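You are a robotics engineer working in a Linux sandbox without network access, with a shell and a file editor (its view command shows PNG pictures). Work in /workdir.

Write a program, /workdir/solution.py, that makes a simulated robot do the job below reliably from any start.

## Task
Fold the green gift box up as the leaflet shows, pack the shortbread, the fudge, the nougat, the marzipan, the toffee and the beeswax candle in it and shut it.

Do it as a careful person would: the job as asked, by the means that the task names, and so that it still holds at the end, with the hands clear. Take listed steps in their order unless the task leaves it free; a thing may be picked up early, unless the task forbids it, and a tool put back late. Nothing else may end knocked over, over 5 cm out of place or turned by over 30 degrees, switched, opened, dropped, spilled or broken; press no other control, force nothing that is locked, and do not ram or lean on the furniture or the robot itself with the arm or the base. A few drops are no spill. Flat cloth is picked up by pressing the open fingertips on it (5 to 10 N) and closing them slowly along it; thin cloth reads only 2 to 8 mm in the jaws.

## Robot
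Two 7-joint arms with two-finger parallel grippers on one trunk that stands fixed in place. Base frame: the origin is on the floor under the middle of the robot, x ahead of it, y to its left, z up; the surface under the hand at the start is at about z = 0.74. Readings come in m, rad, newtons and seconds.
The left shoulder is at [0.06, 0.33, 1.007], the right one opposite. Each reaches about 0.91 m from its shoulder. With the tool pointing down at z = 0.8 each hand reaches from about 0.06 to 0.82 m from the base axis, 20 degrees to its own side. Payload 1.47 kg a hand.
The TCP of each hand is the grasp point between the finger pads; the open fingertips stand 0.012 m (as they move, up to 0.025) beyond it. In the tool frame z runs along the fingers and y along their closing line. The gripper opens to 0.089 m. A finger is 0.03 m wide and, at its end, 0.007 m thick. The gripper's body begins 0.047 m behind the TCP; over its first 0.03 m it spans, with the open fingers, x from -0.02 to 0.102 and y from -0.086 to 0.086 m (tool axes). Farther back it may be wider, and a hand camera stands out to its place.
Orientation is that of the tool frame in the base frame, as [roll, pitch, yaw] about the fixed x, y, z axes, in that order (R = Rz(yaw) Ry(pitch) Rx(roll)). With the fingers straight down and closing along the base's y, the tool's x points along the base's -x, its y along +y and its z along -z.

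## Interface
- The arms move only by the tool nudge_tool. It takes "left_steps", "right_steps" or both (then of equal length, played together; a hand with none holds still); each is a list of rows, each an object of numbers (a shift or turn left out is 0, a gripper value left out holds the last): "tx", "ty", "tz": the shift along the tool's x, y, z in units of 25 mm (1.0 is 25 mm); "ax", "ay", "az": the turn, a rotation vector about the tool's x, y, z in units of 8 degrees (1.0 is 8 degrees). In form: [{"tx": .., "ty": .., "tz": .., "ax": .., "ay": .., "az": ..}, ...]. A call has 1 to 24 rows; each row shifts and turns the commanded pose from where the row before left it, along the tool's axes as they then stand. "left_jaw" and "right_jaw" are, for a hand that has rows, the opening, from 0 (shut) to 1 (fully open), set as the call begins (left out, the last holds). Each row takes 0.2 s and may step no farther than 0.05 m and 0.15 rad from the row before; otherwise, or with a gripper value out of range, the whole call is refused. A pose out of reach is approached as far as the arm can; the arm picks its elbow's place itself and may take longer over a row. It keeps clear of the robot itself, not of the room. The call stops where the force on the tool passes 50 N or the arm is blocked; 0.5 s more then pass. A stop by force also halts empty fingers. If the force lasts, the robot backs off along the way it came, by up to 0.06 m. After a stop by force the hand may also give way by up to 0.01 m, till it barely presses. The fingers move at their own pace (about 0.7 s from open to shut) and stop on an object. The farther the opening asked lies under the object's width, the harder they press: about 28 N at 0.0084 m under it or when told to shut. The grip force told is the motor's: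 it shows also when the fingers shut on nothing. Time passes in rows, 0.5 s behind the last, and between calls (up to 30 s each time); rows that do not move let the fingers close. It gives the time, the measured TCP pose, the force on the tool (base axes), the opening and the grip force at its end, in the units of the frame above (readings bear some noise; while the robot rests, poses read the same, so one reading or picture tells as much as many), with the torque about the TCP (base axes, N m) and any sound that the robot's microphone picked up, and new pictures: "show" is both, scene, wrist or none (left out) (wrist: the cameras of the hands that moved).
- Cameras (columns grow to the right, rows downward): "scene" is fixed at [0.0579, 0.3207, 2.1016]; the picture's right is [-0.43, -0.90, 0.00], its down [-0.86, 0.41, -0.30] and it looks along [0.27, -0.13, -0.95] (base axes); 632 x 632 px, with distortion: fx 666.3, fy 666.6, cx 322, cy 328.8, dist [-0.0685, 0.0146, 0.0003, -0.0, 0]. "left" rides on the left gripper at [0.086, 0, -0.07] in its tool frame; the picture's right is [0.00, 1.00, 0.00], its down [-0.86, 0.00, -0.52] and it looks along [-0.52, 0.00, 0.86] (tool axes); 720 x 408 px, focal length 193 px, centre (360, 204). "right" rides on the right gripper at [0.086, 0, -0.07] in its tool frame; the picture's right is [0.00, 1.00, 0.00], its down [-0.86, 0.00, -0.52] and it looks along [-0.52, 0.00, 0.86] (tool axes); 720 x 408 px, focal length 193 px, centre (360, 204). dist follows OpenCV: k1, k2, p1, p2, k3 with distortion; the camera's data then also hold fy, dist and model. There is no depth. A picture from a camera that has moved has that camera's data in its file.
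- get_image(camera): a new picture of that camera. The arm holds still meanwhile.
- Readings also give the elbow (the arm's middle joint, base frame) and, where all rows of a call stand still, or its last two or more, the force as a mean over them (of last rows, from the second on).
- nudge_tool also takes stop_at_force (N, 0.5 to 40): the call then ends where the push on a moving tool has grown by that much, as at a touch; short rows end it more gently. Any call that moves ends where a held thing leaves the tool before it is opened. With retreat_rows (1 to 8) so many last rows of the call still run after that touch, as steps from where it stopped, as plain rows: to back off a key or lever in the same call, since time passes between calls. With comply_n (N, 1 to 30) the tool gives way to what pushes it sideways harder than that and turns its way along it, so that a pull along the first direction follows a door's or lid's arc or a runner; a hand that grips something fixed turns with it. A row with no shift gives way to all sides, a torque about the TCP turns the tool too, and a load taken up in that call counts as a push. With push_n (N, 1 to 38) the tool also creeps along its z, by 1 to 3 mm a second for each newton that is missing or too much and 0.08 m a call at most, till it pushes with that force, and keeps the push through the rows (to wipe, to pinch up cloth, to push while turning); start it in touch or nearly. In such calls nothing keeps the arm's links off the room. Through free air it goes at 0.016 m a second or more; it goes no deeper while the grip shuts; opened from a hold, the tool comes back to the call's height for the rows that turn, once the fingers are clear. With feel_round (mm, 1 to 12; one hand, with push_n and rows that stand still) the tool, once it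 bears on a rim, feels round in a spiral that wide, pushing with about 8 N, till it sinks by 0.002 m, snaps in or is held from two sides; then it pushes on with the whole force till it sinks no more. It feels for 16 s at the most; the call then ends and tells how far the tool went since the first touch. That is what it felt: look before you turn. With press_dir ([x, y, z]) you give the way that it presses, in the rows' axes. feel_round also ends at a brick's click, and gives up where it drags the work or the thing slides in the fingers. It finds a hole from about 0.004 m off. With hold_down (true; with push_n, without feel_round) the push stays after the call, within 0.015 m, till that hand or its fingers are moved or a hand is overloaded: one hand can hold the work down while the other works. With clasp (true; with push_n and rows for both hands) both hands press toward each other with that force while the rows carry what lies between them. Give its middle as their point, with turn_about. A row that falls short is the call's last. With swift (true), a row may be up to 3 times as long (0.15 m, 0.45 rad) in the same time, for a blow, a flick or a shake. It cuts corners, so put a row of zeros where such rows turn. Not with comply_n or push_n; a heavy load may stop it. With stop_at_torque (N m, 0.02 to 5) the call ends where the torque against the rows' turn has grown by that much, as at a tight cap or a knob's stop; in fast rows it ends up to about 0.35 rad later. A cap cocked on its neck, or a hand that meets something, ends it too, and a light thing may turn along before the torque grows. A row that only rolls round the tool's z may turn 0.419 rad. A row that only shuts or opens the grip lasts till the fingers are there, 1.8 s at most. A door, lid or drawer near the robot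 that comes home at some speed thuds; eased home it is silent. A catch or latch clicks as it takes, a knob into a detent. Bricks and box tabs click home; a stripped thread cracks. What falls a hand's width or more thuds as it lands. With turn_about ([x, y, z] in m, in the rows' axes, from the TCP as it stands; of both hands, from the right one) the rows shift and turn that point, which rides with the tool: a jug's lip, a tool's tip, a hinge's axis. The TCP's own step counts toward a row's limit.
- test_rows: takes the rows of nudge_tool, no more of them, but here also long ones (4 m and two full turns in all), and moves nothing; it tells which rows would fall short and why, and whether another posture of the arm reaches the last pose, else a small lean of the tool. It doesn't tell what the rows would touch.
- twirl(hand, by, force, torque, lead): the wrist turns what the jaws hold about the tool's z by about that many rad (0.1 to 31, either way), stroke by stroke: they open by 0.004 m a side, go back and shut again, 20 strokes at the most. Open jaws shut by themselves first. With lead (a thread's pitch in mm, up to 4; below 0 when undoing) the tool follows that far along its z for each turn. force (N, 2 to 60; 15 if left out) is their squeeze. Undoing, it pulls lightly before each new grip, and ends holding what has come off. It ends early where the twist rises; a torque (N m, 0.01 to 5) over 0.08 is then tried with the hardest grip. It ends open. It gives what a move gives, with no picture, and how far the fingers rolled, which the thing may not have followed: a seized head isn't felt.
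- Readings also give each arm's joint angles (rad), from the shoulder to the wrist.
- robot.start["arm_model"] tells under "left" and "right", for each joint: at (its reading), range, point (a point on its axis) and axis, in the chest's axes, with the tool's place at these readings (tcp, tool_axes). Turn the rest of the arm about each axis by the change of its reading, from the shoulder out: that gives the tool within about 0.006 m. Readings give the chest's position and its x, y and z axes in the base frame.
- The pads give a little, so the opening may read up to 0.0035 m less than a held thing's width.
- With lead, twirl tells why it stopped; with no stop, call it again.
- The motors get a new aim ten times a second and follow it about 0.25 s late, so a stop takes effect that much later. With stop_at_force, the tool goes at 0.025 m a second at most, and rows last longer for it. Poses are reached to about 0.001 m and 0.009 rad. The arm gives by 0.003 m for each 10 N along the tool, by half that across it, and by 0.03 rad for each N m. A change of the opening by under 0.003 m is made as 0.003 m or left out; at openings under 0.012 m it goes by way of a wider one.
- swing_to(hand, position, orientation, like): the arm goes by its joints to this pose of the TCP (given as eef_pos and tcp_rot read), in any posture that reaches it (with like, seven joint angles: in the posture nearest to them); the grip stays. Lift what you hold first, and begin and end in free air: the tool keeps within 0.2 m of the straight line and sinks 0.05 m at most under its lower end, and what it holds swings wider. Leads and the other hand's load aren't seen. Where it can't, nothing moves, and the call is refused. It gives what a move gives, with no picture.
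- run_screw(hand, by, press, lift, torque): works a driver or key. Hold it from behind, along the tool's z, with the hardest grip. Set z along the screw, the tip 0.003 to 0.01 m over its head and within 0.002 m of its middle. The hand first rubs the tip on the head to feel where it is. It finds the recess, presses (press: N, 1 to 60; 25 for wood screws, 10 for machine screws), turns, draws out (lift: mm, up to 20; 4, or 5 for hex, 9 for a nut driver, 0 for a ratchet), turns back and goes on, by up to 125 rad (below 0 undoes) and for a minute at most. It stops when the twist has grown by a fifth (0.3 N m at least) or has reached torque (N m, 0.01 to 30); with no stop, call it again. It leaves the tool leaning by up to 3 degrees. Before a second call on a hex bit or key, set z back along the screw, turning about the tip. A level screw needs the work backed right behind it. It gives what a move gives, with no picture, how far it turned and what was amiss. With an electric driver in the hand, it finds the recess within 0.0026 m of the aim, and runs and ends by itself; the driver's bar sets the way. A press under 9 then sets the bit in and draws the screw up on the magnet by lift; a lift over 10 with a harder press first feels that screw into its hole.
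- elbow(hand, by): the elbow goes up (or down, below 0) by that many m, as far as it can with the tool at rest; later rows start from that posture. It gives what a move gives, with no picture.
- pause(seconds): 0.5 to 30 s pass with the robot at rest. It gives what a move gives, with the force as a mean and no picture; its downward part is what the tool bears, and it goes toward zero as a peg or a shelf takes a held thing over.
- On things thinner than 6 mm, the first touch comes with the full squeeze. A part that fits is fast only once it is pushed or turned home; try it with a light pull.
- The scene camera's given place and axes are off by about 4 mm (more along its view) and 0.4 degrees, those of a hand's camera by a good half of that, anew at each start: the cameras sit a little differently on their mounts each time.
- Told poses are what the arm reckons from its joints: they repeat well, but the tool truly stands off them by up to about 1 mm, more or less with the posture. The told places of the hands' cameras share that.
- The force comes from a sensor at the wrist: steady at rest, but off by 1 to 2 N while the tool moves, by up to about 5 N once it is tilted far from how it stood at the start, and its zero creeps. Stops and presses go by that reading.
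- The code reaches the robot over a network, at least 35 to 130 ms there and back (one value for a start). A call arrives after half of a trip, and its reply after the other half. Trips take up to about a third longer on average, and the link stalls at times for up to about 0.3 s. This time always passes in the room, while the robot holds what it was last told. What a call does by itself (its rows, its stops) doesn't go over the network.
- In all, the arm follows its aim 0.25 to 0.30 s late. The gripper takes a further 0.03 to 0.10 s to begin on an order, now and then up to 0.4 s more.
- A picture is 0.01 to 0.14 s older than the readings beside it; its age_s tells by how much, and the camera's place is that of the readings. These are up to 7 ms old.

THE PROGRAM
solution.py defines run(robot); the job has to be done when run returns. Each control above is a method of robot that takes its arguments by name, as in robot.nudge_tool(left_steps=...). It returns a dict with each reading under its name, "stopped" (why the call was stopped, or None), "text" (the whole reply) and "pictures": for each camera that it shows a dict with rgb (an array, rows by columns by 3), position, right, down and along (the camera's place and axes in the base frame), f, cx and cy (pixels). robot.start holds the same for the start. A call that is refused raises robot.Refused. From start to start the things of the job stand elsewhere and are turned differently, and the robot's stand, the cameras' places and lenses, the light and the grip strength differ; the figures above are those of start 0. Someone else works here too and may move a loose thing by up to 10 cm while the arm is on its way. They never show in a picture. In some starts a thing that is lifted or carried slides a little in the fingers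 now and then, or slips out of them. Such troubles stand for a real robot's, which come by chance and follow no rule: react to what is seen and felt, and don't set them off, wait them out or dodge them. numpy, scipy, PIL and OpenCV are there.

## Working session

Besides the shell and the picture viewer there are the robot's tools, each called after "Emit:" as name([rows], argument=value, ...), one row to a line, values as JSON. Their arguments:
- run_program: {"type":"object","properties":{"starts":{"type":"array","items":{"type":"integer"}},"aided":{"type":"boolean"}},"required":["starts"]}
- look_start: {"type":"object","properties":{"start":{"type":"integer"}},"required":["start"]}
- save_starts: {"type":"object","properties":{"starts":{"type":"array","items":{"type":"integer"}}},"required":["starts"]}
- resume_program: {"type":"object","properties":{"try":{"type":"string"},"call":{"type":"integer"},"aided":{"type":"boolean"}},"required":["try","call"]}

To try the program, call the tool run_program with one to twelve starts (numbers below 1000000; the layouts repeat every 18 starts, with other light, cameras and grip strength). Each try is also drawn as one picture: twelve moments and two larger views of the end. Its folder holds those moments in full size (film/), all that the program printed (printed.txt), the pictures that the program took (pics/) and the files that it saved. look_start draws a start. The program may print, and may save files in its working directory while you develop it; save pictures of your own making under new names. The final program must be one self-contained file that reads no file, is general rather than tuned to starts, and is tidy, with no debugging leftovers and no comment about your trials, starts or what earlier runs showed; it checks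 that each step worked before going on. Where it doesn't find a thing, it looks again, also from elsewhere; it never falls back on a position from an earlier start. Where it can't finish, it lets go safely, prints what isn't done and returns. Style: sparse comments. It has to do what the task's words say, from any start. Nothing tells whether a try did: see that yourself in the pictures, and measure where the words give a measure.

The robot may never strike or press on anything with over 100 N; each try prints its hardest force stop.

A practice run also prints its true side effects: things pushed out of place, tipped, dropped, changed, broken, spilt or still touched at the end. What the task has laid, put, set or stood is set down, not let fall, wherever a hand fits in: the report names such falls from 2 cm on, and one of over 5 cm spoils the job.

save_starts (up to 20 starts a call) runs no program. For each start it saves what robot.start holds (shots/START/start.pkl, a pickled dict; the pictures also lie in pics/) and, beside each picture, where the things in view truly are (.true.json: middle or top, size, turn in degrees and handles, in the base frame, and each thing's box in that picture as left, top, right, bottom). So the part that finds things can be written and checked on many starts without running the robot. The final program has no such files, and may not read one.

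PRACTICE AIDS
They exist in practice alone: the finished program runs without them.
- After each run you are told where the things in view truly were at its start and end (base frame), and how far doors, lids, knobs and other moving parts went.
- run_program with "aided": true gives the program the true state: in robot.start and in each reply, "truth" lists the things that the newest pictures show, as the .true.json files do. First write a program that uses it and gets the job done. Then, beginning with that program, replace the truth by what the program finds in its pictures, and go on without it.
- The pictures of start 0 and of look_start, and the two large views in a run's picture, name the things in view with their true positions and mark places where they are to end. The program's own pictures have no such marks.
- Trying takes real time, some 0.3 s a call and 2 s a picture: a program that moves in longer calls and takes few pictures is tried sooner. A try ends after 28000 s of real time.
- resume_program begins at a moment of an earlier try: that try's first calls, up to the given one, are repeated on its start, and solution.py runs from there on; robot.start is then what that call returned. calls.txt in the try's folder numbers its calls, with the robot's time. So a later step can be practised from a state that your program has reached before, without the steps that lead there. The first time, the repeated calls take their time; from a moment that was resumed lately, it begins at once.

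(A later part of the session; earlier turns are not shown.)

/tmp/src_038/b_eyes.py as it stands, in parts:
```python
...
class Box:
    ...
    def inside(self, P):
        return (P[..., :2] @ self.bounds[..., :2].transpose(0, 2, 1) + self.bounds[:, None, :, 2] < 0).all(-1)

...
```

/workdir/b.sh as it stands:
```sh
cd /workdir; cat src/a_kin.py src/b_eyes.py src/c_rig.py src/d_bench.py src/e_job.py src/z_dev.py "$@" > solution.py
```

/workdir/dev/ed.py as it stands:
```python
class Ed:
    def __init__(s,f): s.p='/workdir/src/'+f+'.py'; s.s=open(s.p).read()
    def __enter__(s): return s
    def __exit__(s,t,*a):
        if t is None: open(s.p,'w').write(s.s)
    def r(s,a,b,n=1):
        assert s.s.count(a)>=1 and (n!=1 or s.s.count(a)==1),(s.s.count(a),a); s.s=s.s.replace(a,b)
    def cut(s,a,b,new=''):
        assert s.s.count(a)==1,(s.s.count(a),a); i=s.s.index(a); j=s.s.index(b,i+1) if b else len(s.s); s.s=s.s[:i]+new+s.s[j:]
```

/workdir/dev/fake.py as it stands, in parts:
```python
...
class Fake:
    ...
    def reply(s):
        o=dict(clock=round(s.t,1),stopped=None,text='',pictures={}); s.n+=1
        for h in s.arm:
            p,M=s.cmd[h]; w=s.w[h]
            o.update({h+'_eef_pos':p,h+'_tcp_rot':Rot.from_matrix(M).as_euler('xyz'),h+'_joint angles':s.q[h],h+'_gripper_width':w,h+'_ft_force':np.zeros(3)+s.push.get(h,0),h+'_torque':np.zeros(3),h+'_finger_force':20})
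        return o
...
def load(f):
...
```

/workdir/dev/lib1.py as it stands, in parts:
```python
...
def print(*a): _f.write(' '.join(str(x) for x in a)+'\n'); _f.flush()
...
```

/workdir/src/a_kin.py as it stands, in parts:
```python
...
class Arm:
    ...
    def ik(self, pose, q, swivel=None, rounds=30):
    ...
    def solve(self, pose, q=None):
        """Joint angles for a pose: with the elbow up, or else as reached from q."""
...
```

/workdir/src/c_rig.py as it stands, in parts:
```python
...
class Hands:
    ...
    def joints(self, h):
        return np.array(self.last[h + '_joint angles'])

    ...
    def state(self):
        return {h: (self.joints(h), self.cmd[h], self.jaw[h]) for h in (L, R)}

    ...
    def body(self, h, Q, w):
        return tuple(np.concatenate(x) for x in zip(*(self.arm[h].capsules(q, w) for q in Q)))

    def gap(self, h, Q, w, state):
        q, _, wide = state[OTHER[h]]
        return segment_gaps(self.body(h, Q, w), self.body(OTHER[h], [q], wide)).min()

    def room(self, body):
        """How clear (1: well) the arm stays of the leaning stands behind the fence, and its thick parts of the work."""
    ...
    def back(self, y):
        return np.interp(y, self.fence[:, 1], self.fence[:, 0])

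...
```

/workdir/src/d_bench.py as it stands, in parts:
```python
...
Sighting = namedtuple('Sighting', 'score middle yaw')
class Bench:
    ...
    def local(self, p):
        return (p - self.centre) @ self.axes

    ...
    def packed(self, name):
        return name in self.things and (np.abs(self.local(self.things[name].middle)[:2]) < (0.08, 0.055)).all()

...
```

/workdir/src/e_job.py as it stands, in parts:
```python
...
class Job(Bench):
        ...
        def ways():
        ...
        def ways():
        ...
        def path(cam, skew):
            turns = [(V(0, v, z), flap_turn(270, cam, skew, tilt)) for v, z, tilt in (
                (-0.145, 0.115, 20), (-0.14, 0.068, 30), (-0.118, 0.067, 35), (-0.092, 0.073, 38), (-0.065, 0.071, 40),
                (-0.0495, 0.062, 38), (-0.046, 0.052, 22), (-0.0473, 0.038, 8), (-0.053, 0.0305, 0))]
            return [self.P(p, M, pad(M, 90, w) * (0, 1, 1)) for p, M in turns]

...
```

```bash
cd /workdir; python - <<'EOF'
import sys; sys.path.insert(0,'/workdir/dev')
from ed import Ed
with Ed('d_bench') as e:
    e.r("rim[self.box.panel == 0].mean(0)","self.centre")
    e.r("                box.state, self.last_seen = state, state.copy()\n","""                inside = {name: (self.local(t.middle), t.yaw - box.state[2]) for name, t in self.things.items() if self.packed(name)}
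                box.state, self.last_seen = state, state.copy()
                self.things.update({name: Sighting(1, self.centre + self.axes @ p, yaw + state[2]) for name, (p, yaw) in inside.items()})
""")
with Ed('b_eyes') as e:
    e.r("box.panel[::4], (box.rim - 0.005 * box.out)[::4]","box.panel[1::8], (box.rim - 0.005 * box.out)[1::8]")
EOF
sh b.sh; export OMP_NUM_THREADS=1; time python dev/fake.py 2>&1 | tail -20
```

```text
0 t=125 n=53+22 cpu=11 gap=0.020 LRLR|R(.43,.30,7)R|L|L| FAILED the arms cannot reach this fold []
1 t=526 n=285+72 cpu=13 gap=0.021 LRLR|R(.45,.18,4)R|L|L|R|R|R|R|R|R.34LRLRLRLRL FAILED five tries did not work []
2 t=530 n=281+68 cpu=14 gap=0.021 LRLR|R(.36,.23,9)|L|L|R|R|R|R|R|R.34LRLRLRLRL FAILED five tries did not work []
3 t=531 n=286+72 cpu=17 gap=0.021 LRLR|R(.40,.18,6)R|L|L|R|R|R|R|R|R.34LRLRLRLRL FAILED five tries did not work []
4 t=555 n=293+72 cpu=31 gap=0.016 LRLR|R(.37,.23,2)R|L|L|R.35|R|R.53|R|R|R.34LRLRLRLRL FAILED five tries did not work []
5 t=535 n=291+72 cpu=18 gap=0.014 LR/.22LR/.16|R(.54,.23,9)R|L|L|L|R|L|R|R|R.34LRLRLRLRL FAILED five tries did not work []
6 t=543 n=289+72 cpu=13 gap=0.018 LRLR|R(.46,.25,5)R|L|L|R/.15|R|L/.15|R|R|R.34LRLRLRLRL FAILED five tries did not work []
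7 t=544 n=292+72 cpu=21 gap=0.016 LRLR|R(.37,.17,2)R|L|L|R|R|R.47|R/.20|R|R.34LRLRLR/.17LR/.17L FAILED five tries did not work []
8 t=527 n=284+72 cpu=19 gap=0.014 LRLR|R(.45,.11,7)R|L.69|L|L|R|R|R|R|R.34LRLRLRLRL FAILED five tries did not work []
9 t=528 n=290+72 cpu=19 gap=0.011 LRLR|R(.54,.22,6)R|L|L|L|R|L.54|R|R|R.34LRLRLRLRL FAILED five tries did not work []
10 t=544 n=293+72 cpu=60 gap=0.016 LRLR|R(.37,.18,4)R|L|L|R.59|R|R|R/.20|R|R.34LRLRLRLRL FAILED five tries did not work []
11 t=538 n=289+72 cpu=14 gap=0.021 LR/.22LR/.16|R(.53,.22,10)L|L|L|L|R|L/.15|R|R|R.34LRLRLRLRL FAILED five tries did not work []
12 t=522 n=284+72 cpu=13 gap=0.021 LRLR|R(.48,.18,4)R|L|L|L|R|R|R|R|R.34LRLRLRLRL FAILED five tries did not work []
13 t=528 n=288+72 cpu=13 gap=0.008 LRLR|R(.44,.22,13)R|L|L|R|R|L.43|R|R|R.34LRLRLRLRL FAILED five tries did not work []
14 t=530 n=288+72 cpu=13 gap=0.011 LRLR|R(.46,.21,9)R|L|L|R|R|L.41|R|R|R.34LRLRLRLRL FAILED five tries did not work []
15 t=519 n=283+72 cpu=23 gap=0.020 LRLR|R(.45,.12,0)R|L|L|L|R|R|R|R|R.34LRLRLRLRL FAILED five tries did not work []
16 t=536 n=289+72 cpu=12 gap=0.021 LRLR|R(.52,.24,4)R|L|L|L|R|L/.15|R|R|R.34LRLRLRLRL FAILED five tries did not work []
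17 t=535 n=285+68 cpu=18 gap=0.012 LRLR|R(.40,.23,2)|L|L|R|R|R.60|R|R|R.34LRLRLRLRL FAILED five tries did not work []
real	3m1.552s
user	5m37.610s
sys	0m5.463s
```

```bash
cd /workdir; sed -i "s/stopped=None,text=''/stopped=None,text='clock click'/" dev/fake.py; cat > dev/why.py <<'EOF'
# python dev/why.py start 'step text' : print the limits along the chosen way
import sys,os; sys.path.insert(0,'/workdir/dev')
import fake, numpy as np
i=int(sys.argv[1]); os.chdir(f'/tmp/dry/{i}'); f=fake.Fake(i); G=fake.load(f); B=G['Bench']; H=G['Hands']
def limits(g,h,keys,w):
    q=g.arm[h].solve(keys[0],g.joints(h)); out=[]
    for k in keys:
        q=None if q is None else g.arm[h].ik(k,q)
        if q is None: out.append('noik'); break
        b=g.body(h,[q],w); th=b[2]>.02; W=G['segment_gaps']([x[th] for x in b],g.obstacles).min(1); a=g.arm[h]; s=np.minimum(q-a.lim[:,0],a.lim[:,1]-q); s[3]=min(s[3],q[3]-.62)
        out.append(f"[j{s.argmin()} {s.min():.2f} q5 {q[5]:.2f} room {g.room(b):.1f} work{np.flatnonzero(th)[W.argmin()]} {W.min()*1000:.0f} gap {g.gap(h,[q],w,g.state())*1000:.0f}]")
    return ' '.join(out)
old=B.arrange
def arrange(j,ways,*a):
    w=old(j,ways,*a)
    if sys.argv[2] in j.doing: print(limits(j.g,w.hand,w.keys,w.jaw)); sys.exit()
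    return w
B.arrange=arrange
oldgo=B.go
def go(j,ways,*a):
    try: return oldgo(j,ways,*a)
    except G['Failed']:
        print(j.doing,j.box.state[:3],'carrying',j.g.carrying,len(ways),{n:t.middle[:2].round(2).tolist() for n,t in j.things.items()},'back',j.g.back(j.box.state[1]))
        for w in ways[:5]: print(w.hand,round(w.cost,2),w.keys[1][0].round(3),np.round(G['split'](w.keys[0][1])[1]),limits(j.g,w.hand,w.keys[:2],w.jaw))
        sys.exit()
B.go=go
G['run'](f)
EOF
python - <<'EOF'
import sys; sys.path.insert(0,'/workdir/dev')
from ed import Ed
with Ed('d_bench') as e:
    e.r("(0.035, 0.05) - gaps","(0.024, 0.05) - gaps")
EOF
sh b.sh; export OMP_NUM_THREADS=1; python dev/why.py 1 locking;  time python dev/fake.py 2>&1 | tail -20
```

```text
[j3 0.99 q5 0.68 room 13.6 work15 99 gap 167] [j3 0.95 q5 0.58 room 10.6 work15 60 gap 165] [j3 0.97 q5 0.59 room 7.6 work15 47 gap 148] [j3 1.01 q5 0.59 room 5.6 work15 39 gap 126] [j3 1.06 q5 0.57 room 2.5 work20 20 gap 101] [j3 1.09 q5 0.53 room 0.3 work20 3 gap 83] [j3 1.16 q5 0.54 room 0.6 work20 4 gap 58] [j3 1.24 q5 0.69 room 1.0 work20 8 gap 40] [j3 1.15 q5 0.81 room 1.3 work20 11 gap 37]
0 t=157 n=65+30 cpu=9 gap=0.026 LRLR|R(.44,.28,7)R|L|L|L.25|R| FAILED the arms cannot reach this fold []
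1 t=453 n=203+72 cpu=15 gap=0.011 LRLR|R(.45,.17,4)R|L|L|R|R|R|R|R|R.34L(.46,.06,4)R|R.62|L|R|L|LR|R FAILED there is no free way for a hand []
2 t=463 n=213+78 cpu=19 gap=0.011 LRLR|R(.36,.22,9)|L|L|R|R|R|R|R|R.34L(.41,.13,9)R|R.62|L|R|L|LR|RR|RR|R FAILED there is no free way for a hand []
3 t=579 n=268+105 cpu=22 gap=0.011 LRLR|R(.40,.16,6)R|L|L|R|R|R|R|R|R.34L(.43,.08,6)R|R.62|L|R|L|LR|RR|RR|RR|RR|RR|RRR|LLR []
4 t=607 n=274+105 cpu=37 gap=0.011 LRLR|R(.37,.22,-2)R|L/.20|L|R.49|R|R|R|R|R.34L(.40,.11,6)R|R.62|L|R/.42|L|LR|RR|RR|RR|RR|RR|RRR|LLR []
5 t=605 n=275+105 cpu=19 gap=0.008 LR/.22LR/.16|R(.54,.22,9)R|L|L|L|R|L.59|R|R|R.34L(.55,.12,5)R|R.62|L|R/.22|L.58|LR|RR|RR|R/.19R|RR|RR|R/.16RR|LLR []
6 t=604 n=275+105 cpu=22 gap=0.003 LRLR|R(.47,.24,5)R|L|L|L|R|L.29|R|R|R.34L(.46,.13,5)R|R.62|L|R/.22|L.65|LR|RR|RR|RR|RR|RR|RRR|LLR ['fae6:gap']
7 t=491 n=230+87 cpu=58 gap=0.011 LRLR|R(.37,.15,2)R|L|L|R.51|R|R|R/.20|R|R.34L(.41,.06,6)R|R.62|L|R|L|LR|RR|RR|RR|R FAILED there is no free way for a hand []
8 t=578 n=267+105 cpu=24 gap=0.011 LRLR|R(.45,.11,7)R|L.69|L|L|R|R|R|R|R.34L(.45,.04,7)R|R.62|L|R|L|LR|RR|RR|RR|RR|RR|RRR|LLR []
9 t=587 n=272+105 cpu=35 gap=0.002 LRLR|R(.54,.20,6)R|L|L|L|R|L.43|R|R|R.34L(.49,.13,6)R|R.62|L|R/.22|L.65|LR|RR|RR|RR|R.56R|RR|RRR|LLR ['fae6:gap']
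10 t=524 n=244+92 cpu=24 gap=0.011 LRLR|R(.37,.16,4)R|L|L|R|R|R|R/.20|R|R.34L(.40,.07,8)R|R.62|L|R|L|LR|RR|RR|RR|RR|R FAILED there is no free way for a hand []
11 t=464 n=222+85 cpu=20 gap=0.011 LR/.22LR/.16|R(.53,.21,10)R|L|L|L|R|L/.15|R|R|R.34L(.53,.12,10)R|R.62|L|R/.20|L.65|LR|RR|RR|RR| FAILED there is no free way for a hand ['ptm18:rreach']
12 t=573 n=268+105 cpu=24 gap=0.011 LRLR|R(.49,.16,4)R|L|L|L|R|R|R|R|R.34L(.49,.06,4)R|R.62|L|R|L|LR|RR|RR|RR|RR|RR|RRR|LLR []
13 t=575 n=270+105 cpu=32 gap=0.002 LRLR|R(.45,.22,9)L|L|L|R|R|L.44|R|R|R.34L(.45,.11,9)R|R.62|L|R/.20|L.65|LR|RR|RR|RR|RR|RR|RRR|LLR ['fae6:gap']
14 t=577 n=269+105 cpu=29 gap=0.011 LRLR|R(.46,.21,5)R|L|L|R|R|R|R|R|R.34L(.48,.10,5)R|R.62|L|R|L.65|LR|RR|RR|RR|RR|RR|RRR|LLR []
15 t=594 n=269+105 cpu=27 gap=0.011 LRLR|R(.45,.12,0)R|L|L|L|R|R|R|R|R.34L(.45,.03,4)R|R.62|L|R|L|LR|RR|RR|RR|RR|RR.31|R/.16RR|LLR []
16 t=498 n=229+85 cpu=22 gap=0.011 LRLR|R(.52,.22,4)R|L|L|L|R|L|R|R|R.34L(.52,.12,8)R|R.62|L|R/.22|L.65|LR|RR|RR|RR| FAILED there is no free way for a hand []
17 t=444 n=203+73 cpu=21 gap=0.011 LRLR|R(.40,.21,2)|L|L|R|R|R.60|R|R|R.34L(.41,.11,2)R|R.62|L|R/.20|L|LR|RR|R FAILED there is no free way for a hand []
real	4m1.444s
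user	7m35.594s
sys	0m5.751s
```

```bash
cd /workdir; ls; wc -l src/*; cat b.sh; cat src/a_kin.py src/c_rig.py
```

```text
b.sh
dev
pics
runs
shots
solution.py
src
start0
  154 src/a_kin.py
  309 src/b_eyes.py
  237 src/c_rig.py
  272 src/d_bench.py
  501 src/e_job.py
  102 src/z_dev.py
 1575 total
cd /workdir; cat src/a_kin.py src/b_eyes.py src/c_rig.py src/d_bench.py src/e_job.py src/z_dev.py "$@" > solution.py
from collections import namedtuple
from contextlib import suppress
from itertools import product

import cv2
import numpy as np
from scipy.spatial.transform import Rotation as Rot

L, R = 'left', 'right'
OTHER = {L: R, R: L}
D = np.radians
WMAX = 0.0888
GIVE = np.array([0.62, 0.84, 1.3, 1.25, 1.5, 2.3, 0.8]) * 1e-3


def V(*a):
    return np.array(a, float)


def unit(v):
    return v / np.linalg.norm(v)


def rotvec(v):
    return cv2.Rodrigues(np.asarray(v, float))[0]


def logrot(M):
    return Rot.from_matrix(M).as_rotvec()


def rot(axis, deg):
    return rotvec(unit(np.asarray(axis, float)) * D(deg))


def az(deg):
    return V(np.cos(D(deg)), np.sin(D(deg)), 0)


UP = V(0, 0, 1)


def ori(cam, lean=0, to=0):
    """Fingers down, the camera towards azimuth cam, the wrist leaning towards azimuth to."""
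    return rot(az(to + 90), lean) @ rot(UP, cam - 180) @ np.diag([-1., 1, -1])


def split(M):
    """An orientation as the lean's rotation vector and the camera's azimuth."""
    axis = np.cross(UP, -M[:, 2])
    lean = axis / (np.linalg.norm(axis) + 1e-12) * np.arccos(np.clip(-M[2, 2], -1, 1))
    x = rotvec(-lean) @ M[:, 0]
    return lean, np.degrees(np.arctan2(x[1], x[0]))


def tip_ext(w):
    return 0.055 * np.cos(np.arcsin((w / 2 - 0.009) / 0.055)) - 0.0299


TIP = V(0, 0, tip_ext(0))


def segment_gaps(a, b):
    """Gaps between two sets of capsules (start, end, radius)."""
    p, d1, q, d2 = a[0][:, None], (a[1] - a[0])[:, None], b[0][None], (b[1] - b[0])[None]
    r = p - q
    A, E, B = (d1 * d1).sum(-1) + 1e-12, (d2 * d2).sum(-1) + 1e-12, (d1 * d2).sum(-1)
    C, F = (d1 * r).sum(-1), (d2 * r).sum(-1)
    s = np.clip((B * F - C * E) / (A * E - B * B + 1e-15), 0, 1)
    t = np.clip((B * s + F) / E, 0, 1)
    s = np.clip((B * t - C) / A, 0, 1)
    return np.linalg.norm(r + s[..., None] * d1 - t[..., None] * d2, axis=-1) - a[2][:, None] - b[2][None]


class Arm:
    def __init__(self, start, hand):
        m = start['arm_model'][hand]
        C, o = np.array(start['chest axes']).T, np.array(start['chest position'])
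        self.side = 1 if hand == R else -1
        self.q0, self.lim = np.array(m['at']), np.array(m['range'])
        self.pt = np.array(m['point']) @ C.T + o
        self.ax = np.array([unit(C @ a) for a in m['axis']])
        self.K = np.array([np.cross(np.eye(3), a) for a in self.ax])
        self.KK = self.K @ self.K
        self.p0 = C @ np.array(m['tcp']) + o
        self.R0 = Rot.from_matrix(C @ np.array(m['tool_axes']).T).as_matrix()

    def fk(self, q):
        d = (q - self.q0)[:, None, None]
        turn = np.eye(3) + np.sin(d) * self.K + (1 - np.cos(d)) * self.KK
        M, t, P, A = np.eye(3), np.zeros(3), np.empty((7, 3)), np.empty((7, 3))
        for i in range(7):
            P[i], A[i] = M @ self.pt[i] + t, M @ self.ax[i]
            M = M @ turn[i]
            t = P[i] - M @ self.pt[i]
        return M @ self.p0 + t, M @ self.R0, P, A

    def ik(self, pose, q, swivel=None, rounds=30):
        q = np.array(q, float)
        for _ in range(rounds):
            p, M, P, A = self.fk(q)
            e = np.concatenate([pose[0] - p, 0.3 * cv2.Rodrigues(pose[1] @ M.T)[0][:, 0]])
            J = np.vstack([np.cross(A, p - P).T, 0.3 * A.T])
            if swivel is not None:
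                J, e = np.vstack([J, 0.3 * np.eye(7)[2]]), np.append(e, 0.3 * (swivel - q[2]))
            if e @ e < 1e-8:
                return q
            d = J.T @ np.linalg.solve(J @ J.T + 1e-4 * np.eye(len(e)), e)
            q += d * min(1, 0.4 / np.abs(d).max())
        return None

    def slack(self, q):
        """Least angle left to a joint limit or to the stretched elbow."""
        return min((q - self.lim[:, 0]).min(), (self.lim[:, 1] - q).min(), q[3] - 0.62)

    def solve(self, pose, q=None):
        """Joint angles for a pose: with the elbow up, or else as reached from q."""
        d = pose[0] - 0.2 * pose[1][:, 2] - self.pt[1]
        if q is None:
            bearing = np.arctan2(d[1], d[0])
            q = self.ik(pose, [self.side * bearing, 0.3, 0, 1.8, 0, 1.0, self.side * (bearing - D(split(pose[1])[1]))], 0)
        else:
            q = self.ik(pose, q + self.side * np.eye(7)[6] * D(split(self.fk(q)[1])[1] - split(pose[1])[1]))
        if q is not None:
            q[6] = (q[6] + np.pi) % (2 * np.pi) - np.pi
        return q

    def give(self, q, force, torque):
        p, M, P, A = self.fk(q)
        J, z = np.vstack([np.cross(A, p - P).T, A.T]), M[:, 2]
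        d = J @ (GIVE * (J.T @ np.r_[force, torque]))
        return d[:3] + 0.00017 * force + 0.00011 * z * (z @ force), d[3:] + 0.029 * torque

    def capsules(self, q, w):
        p, M, P, A = self.fk(q)
        sh, el, wr, fl, z = P[1], P[3], P[5], P[6], M[:, 2]
        up, fore, s2, s4, s6 = (self.side * A[i] for i in (2, 4, 1, 3, 5))
        C = [(sh - 0.25 * UP, sh, 0.06), (sh, sh + 0.075 * s2, 0.057),
             (sh + 0.07 * s2, sh + 0.07 * s2 + 0.13 * up, 0.055), (sh + 0.14 * up, el, 0.06),
             (el - 0.07 * s4, el + 0.01 * s4, 0.055), (el - 0.07 * s4, wr - 0.24 * fore - 0.05 * s4, 0.052),
             (wr - 0.3 * fore, wr - 0.15 * fore, 0.048), (wr - 0.15 * fore, wr - 0.08 * fore - 0.05 * s6, 0.04),
             (wr - 0.08 * fore - 0.05 * s6, wr - 0.055 * s6, 0.037), (wr - 0.055 * s6, wr + 0.005 * s6, 0.045),
             (wr, fl - 0.097 * z, 0.046), (fl - 0.105 * z, fl - 0.01 * z, 0.043)]
        e = tip_ext(w)
        T = [((0.035, 0, -0.125), (0.09, 0, -0.075), 0.011), ((0.09, 0, -0.072), (0.09, 0, -0.072), 0.021),
             ((-0.033, 0, -0.115), (-0.033, 0, -0.09), 0.024)]
        for s in (-1, 1):
            knuckle = (0, s * (0.042 + 0.37 * w), -0.047 - 0.1 * w)
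            T += [((0, s * 0.018, -0.125), (0, s * 0.028, -0.077), 0.034), ((0, s * 0.035, -0.075), knuckle, 0.013),
                  (knuckle, (0, s * (w / 2 + 0.008), e - 0.045), 0.013)]
            T += [((x, s * (w / 2 + 0.005), e - 0.045), (x, s * (w / 2 + 0.003), e - 0.006), 0.006) for x in (-0.009, 0.009)]
        a, b, r = (np.array(x) for x in zip(*C))
        ta, tb, tr = (np.array(x) for x in zip(*T))
        return np.vstack([a, p + ta @ M.T]), np.vstack([b, p + tb @ M.T]), np.r_[r, tr]


class Failed(Exception):
    """The job cannot be finished."""


class Stopped(Failed):
    """A step was broken off and may be tried again."""


def lowest(M, w=0):
    """The fingertip corner (tool frame) that lies lowest with the tool turned by M."""
    return V(-0.015 * np.clip(M[2, 0] * 20, -1, 1), -(w / 2 + 0.007) * np.clip(M[2, 1] * 20, -1, 1), tip_ext(w))


def raised(pose, dz):
    return pose[0] + dz * UP, pose[1]


class Hands:
    """Moves both arms through poses (position, rotation matrix) and finds free ways for them."""

    def __init__(self, robot):
        self.robot, self.last = robot, robot.start
        self.arm = {h: Arm(robot.start, h) for h in (L, R)}
        self.cmd = {h: self.pose(h) for h in (L, R)}
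        self.jaw = {h: self.width(h) for h in (L, R)}
        self.zero = {h: np.zeros(6) for h in (L, R)}
        self.fence = self.slopes = self.obstacles = self.carrying = None

    def pose(self, h):
        return np.array(self.last[h + '_eef_pos']), Rot.from_euler('xyz', self.last[h + '_tcp_rot']).as_matrix()

    def joints(self, h):
        return np.array(self.last[h + '_joint angles'])

    def width(self, h):
        return self.last[h + '_gripper_width']

    def wrench(self, h):
        return np.r_[self.last[h + '_ft_force'], self.last[h + '_torque']] - self.zero[h]

    def tare(self, h):
        self.zero[h] = self.zero[h] + self.wrench(h)

    def call(self, control, **args):
        self.last = getattr(self.robot, control)(**args)
        trace(self, control, args)  # DEV
        return self.last

    def wait(self, seconds):
        self.call('pause', seconds=seconds)

    def sync(self, h):
        """Work the commanded pose out from the measured one and the load."""
        p, M = self.pose(h)
        w = self.wrench(h)
        d, r = self.arm[h].give(self.joints(h), w[:3], w[3:])
        self.cmd[h] = p - d, rotvec(-r) @ M

    def loaded(self, h, pose, force, point):
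        """The command that holds the tool at pose while force acts on that point of it."""
        q = self.arm[h].ik(pose, self.joints(h))
        d, r = self.arm[h].give(self.joints(h) if q is None else q, force, np.cross(pose[1] @ point, force))
        return pose[0] - d, rotvec(-r) @ pose[1]

    def move(self, paths, step=0.04, jaw=None, **mode):
        """Lead the hands through lists of poses. Tells whether a touch that was felt for, or a lost load, ended the move."""
        seq, jaw = {h: [self.cmd[h]] for h in paths}, jaw or {}
        for i in range(max(map(len, paths.values()))):
            legs = {h: (seq[h][-1], P[min(i, len(P) - 1)]) for h, P in paths.items()}
            turns = {h: logrot(a[1].T @ b[1]) for h, (a, b) in legs.items()}
            n = int(np.ceil(max(max(np.linalg.norm(b[0] - a[0]) / step, np.linalg.norm(turns[h]) / 0.148, 1e-3)
                                for h, (a, b) in legs.items()) - 1e-6))
            for h, (a, b) in legs.items():
                seq[h] += [(a[0] + (b[0] - a[0]) * k / n, a[1] @ rotvec(turns[h] * k / n)) for k in range(1, n + 1)]
        for h, S in seq.items():
            Q, state, total = self.follow(h, S, self.joints(h))[0], self.state(), len(S) - 1
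            if Q and self.gap(h, Q, jaw.get(h, self.jaw[h]), state) < min(0, self.gap(h, Q[:1], self.jaw[h], state) - 0.002):
                raise Failed('the arms would meet')
        for first in range(0, total, 24):
            end, args = min(total, first + 24), dict(mode)
            for h, S in seq.items():
                rows = [np.r_[a[1].T @ (b[0] - a[0]) / 0.025, logrot(a[1].T @ b[1]) / D(8)]
                        for a, b in zip(S[first:end], S[first + 1:end + 1])]
                args[h + '_steps'] = [dict(zip(('tx', 'ty', 'tz', 'ax', 'ay', 'az'), map(float, r))) for r in rows]
                if h in jaw:
                    self.jaw[h] = jaw[h]
                    args[h + '_jaw'] = float(np.clip(jaw[h] / WMAX, 0, 1))
                self.cmd[h] = S[end]
            stopped, meant = self.call('nudge_tool', **args)['stopped'], dict(self.cmd)
            stopped = stopped or 'out of reach' * ('out of reach' in self.last['text'])
            for h in (L, R):
                if stopped or ('push_n' in mode and h in seq):
                    self.sync(h)
            if 'left the tool' in stopped and not self.carrying:
                # Card that lay between the fingers counts as a held thing.
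                here = np.argmin([sum(np.linalg.norm(S[k][0] - self.cmd[h][0]) for h, S in seq.items()) for k in range(first, end)])
                return self.move({h: seq[h][first + here + 1:] if h in seq else [meant[h]] for h in (L, R)}, min(1.1 * step, 0.049), jaw)
            if 'left the tool' in stopped or (stopped and 'stop_at_force' in mode):
                return True
            if stopped:
                raise Stopped(stopped)
        return False

    def grip(self, h, w):
        self.move({h: [self.cmd[h]] * 3}, jaw={h: w})

    def shifted(self, h, d):
        return self.cmd[h][0] + d, self.cmd[h][1]

    def swing(self, h, pose):
        try:
            self.call('swing_to', hand=h, position=pose[0].tolist(), like=self.arm[h].solve(pose).tolist(),
                      orientation=Rot.from_matrix(pose[1]).as_euler('xyz').tolist())
        except self.robot.Refused:
            return False
        self.cmd[h] = self.pose(h) if self.last['stopped'] else pose
        return not self.last['stopped']

    def state(self):
        return {h: (self.joints(h), self.cmd[h], self.jaw[h]) for h in (L, R)}

    def follow(self, h, poses, q):
        """The joint angles along a list of poses, and how safely the arm gets through them (1: well)."""
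        arm, Q = self.arm[h], []
        for pose in poses:
            q = arm.ik(pose, q)
            if q is None:
                return None, -9
            Q.append(q)
        return Q, min(min(arm.slack(q) / 0.12, (abs(q[5]) - 0.05) / 0.2) for q in Q)

    def body(self, h, Q, w):
        return tuple(np.concatenate(x) for x in zip(*(self.arm[h].capsules(q, w) for q in Q)))

    def gap(self, h, Q, w, state):
        q, _, wide = state[OTHER[h]]
        return segment_gaps(self.body(h, Q, w), self.body(OTHER[h], [q], wide)).min()

    def room(self, body):
        """How clear (1: well) the arm stays of the leaning stands behind the fence, and its thick parts of the work."""
        P, r = np.vstack([body[0], body[1], (body[0] + body[1]) / 2]), np.tile(body[2], 3)
        high, slope = P[:, 2] - TABLE, np.interp(P[:, 1] - r, self.fence[:, 1], self.slopes)
        before = (self.back(P[:, 1]) + slope * np.minimum(high, STAND) - P[:, 0]) / np.hypot(1, slope)
        before = np.where(high > STAND, np.hypot(np.maximum(before, 0), high - STAND), before)
        thick = (body[2] > 0.02) & (np.minimum(body[0], body[1])[:, 2] - body[2] < self.obstacles[0][:, 2].max() + 0.03)
        work = segment_gaps([x[thick] for x in body], self.obstacles).min(initial=1)
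        return min((before - r).min() + 0.002, work) / 0.008

    def back(self, y):
        return np.interp(y, self.fence[:, 1], self.fence[:, 0])

    def glance(self, h, poses, w):
        """A quick rating of some poses by themselves, and the room that the arm takes up in them."""
        q = self.arm[h].solve(poses[0], self.joints(h))
        Q, score = (None, -9) if q is None else self.follow(h, poses, q)
        if score <= 0:
            return score, None
        body = self.body(h, Q, w)
        return min(score, self.room(body), 1), body

    def rate(self, h, poses, w, state, beat=0):
        """How safe a path is (1: well clear of everything), and the state after it."""
        Q, score = self.follow(h, poses, state[h][0])
        if score <= beat:
            return score, None
        score = min(score, 1, self.gap(h, Q, w, state) / 0.022, self.room(self.body(h, Q, w)))
        return score, {**state, h: (Q[-1], poses[-1], w)}

    def legs(self, start, goal, floor):
        """The straight ways between two poses, turning either way round, with the fingertips above floor."""
        (la, ca), (lb, cb) = split(start[1]), split(goal[1])
        a, b = (np.maximum(p + M @ TIP, V(-9, -9, TABLE + floor)) for p, M in (start, goal))
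        short = (cb - ca + 180) % 360 - 180
        for turn in (short, short - np.copysign(360, short)):
            n = int(np.ceil(max(np.linalg.norm(b - a) / 0.04, np.hypot(D(turn), np.linalg.norm(lb - la)) / 0.142, 1)))
            turns = [(t, rotvec(la + t * (lb - la)) @ ori(ca + t * turn)) for t in np.linspace(0, 1, n + 1)]
            yield [(a + t * (b - a) - M @ TIP, M) for t, M in turns]

    def park(self, h):
        return V(0.36, 0.53 if h == L else -0.25, 0.95), ori(70 if h == L else -40)

    def route(self, h, goal, w, floor, state):
        """The best free way to a pose: its score, its poses and the state after it."""
        start = state[h][1]
        mid = (start[0] + goal[0]) / 2
        away = V(-0.04, 0.08 if h == L else -0.08, 0.03)
        vias = [(mid + d, M) for d in (away, 2 * away, V(0.06, away[1], 0.06)) for M in (goal[1], start[1])]
        best = 0, None, None
        for via in [None] + vias + [self.park(h)]:
            if via is None:
                ways = self.legs(start, goal, floor)
            else:
                ways = (a + b for a in self.legs(start, via, floor) for b in self.legs(via, goal, floor))
            for way in ways:
                score, after = self.rate(h, way + [goal], w, state, best[0])
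                if score > best[0] + 0.05:
                    best = score, way + [goal], after
                if best[0] >= 0.7:
                    return best
        return best

    def plan(self, goals, floor, lifting=None, stay=None):
        """Free ways for a list of (hand, pose, jaw), in either order. Unless it is to stay, a hand may first make way."""
        other = OTHER[goals[0][0]]
        orders = [goals, goals[::-1]][:len(goals)] + [[(other, self.park(other), self.jaw[other])] + goals] * (other != stay)
        best, now = (0, None, None), self.state()
        if lifting:
            pose = raised(self.pose(lifting), 0.06)
            now[lifting] = self.arm[lifting].ik(pose, now[lifting][0]), pose, 0
        for order in orders:
            state, total, moves = now, 1, []
            for h, goal, w in order:
                score, way, state = self.route(h, goal, w, floor, state)
                total = min(total, score)
                moves.append((h, way, w))
                if total <= best[0]:
                    break
            if total > best[0] + 0.05:
                best = total, moves, state
            if best[0] >= 0.7:
                break
        return best

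    def travel(self, moves):
        """Go along planned ways. Returns False if a carried thing was lost."""
        for h, way, w in moves:
            if self.move({h: way + way[-1:]}, step=0.045, jaw={h: w}):
                return False
            (p, M), goal = self.pose(h), way[-1]
            if np.linalg.norm(p - goal[0]) > 0.002 or np.linalg.norm(logrot(M @ goal[1].T)) > 0.015:
                note('resync', np.round((p - goal[0]) * 1000, 1), np.round(logrot(M @ goal[1].T), 3))  # DEV
                self.cmd[h] = p, M
                self.move({h: [goal] * 2})
            self.tare(h)
        return True
```

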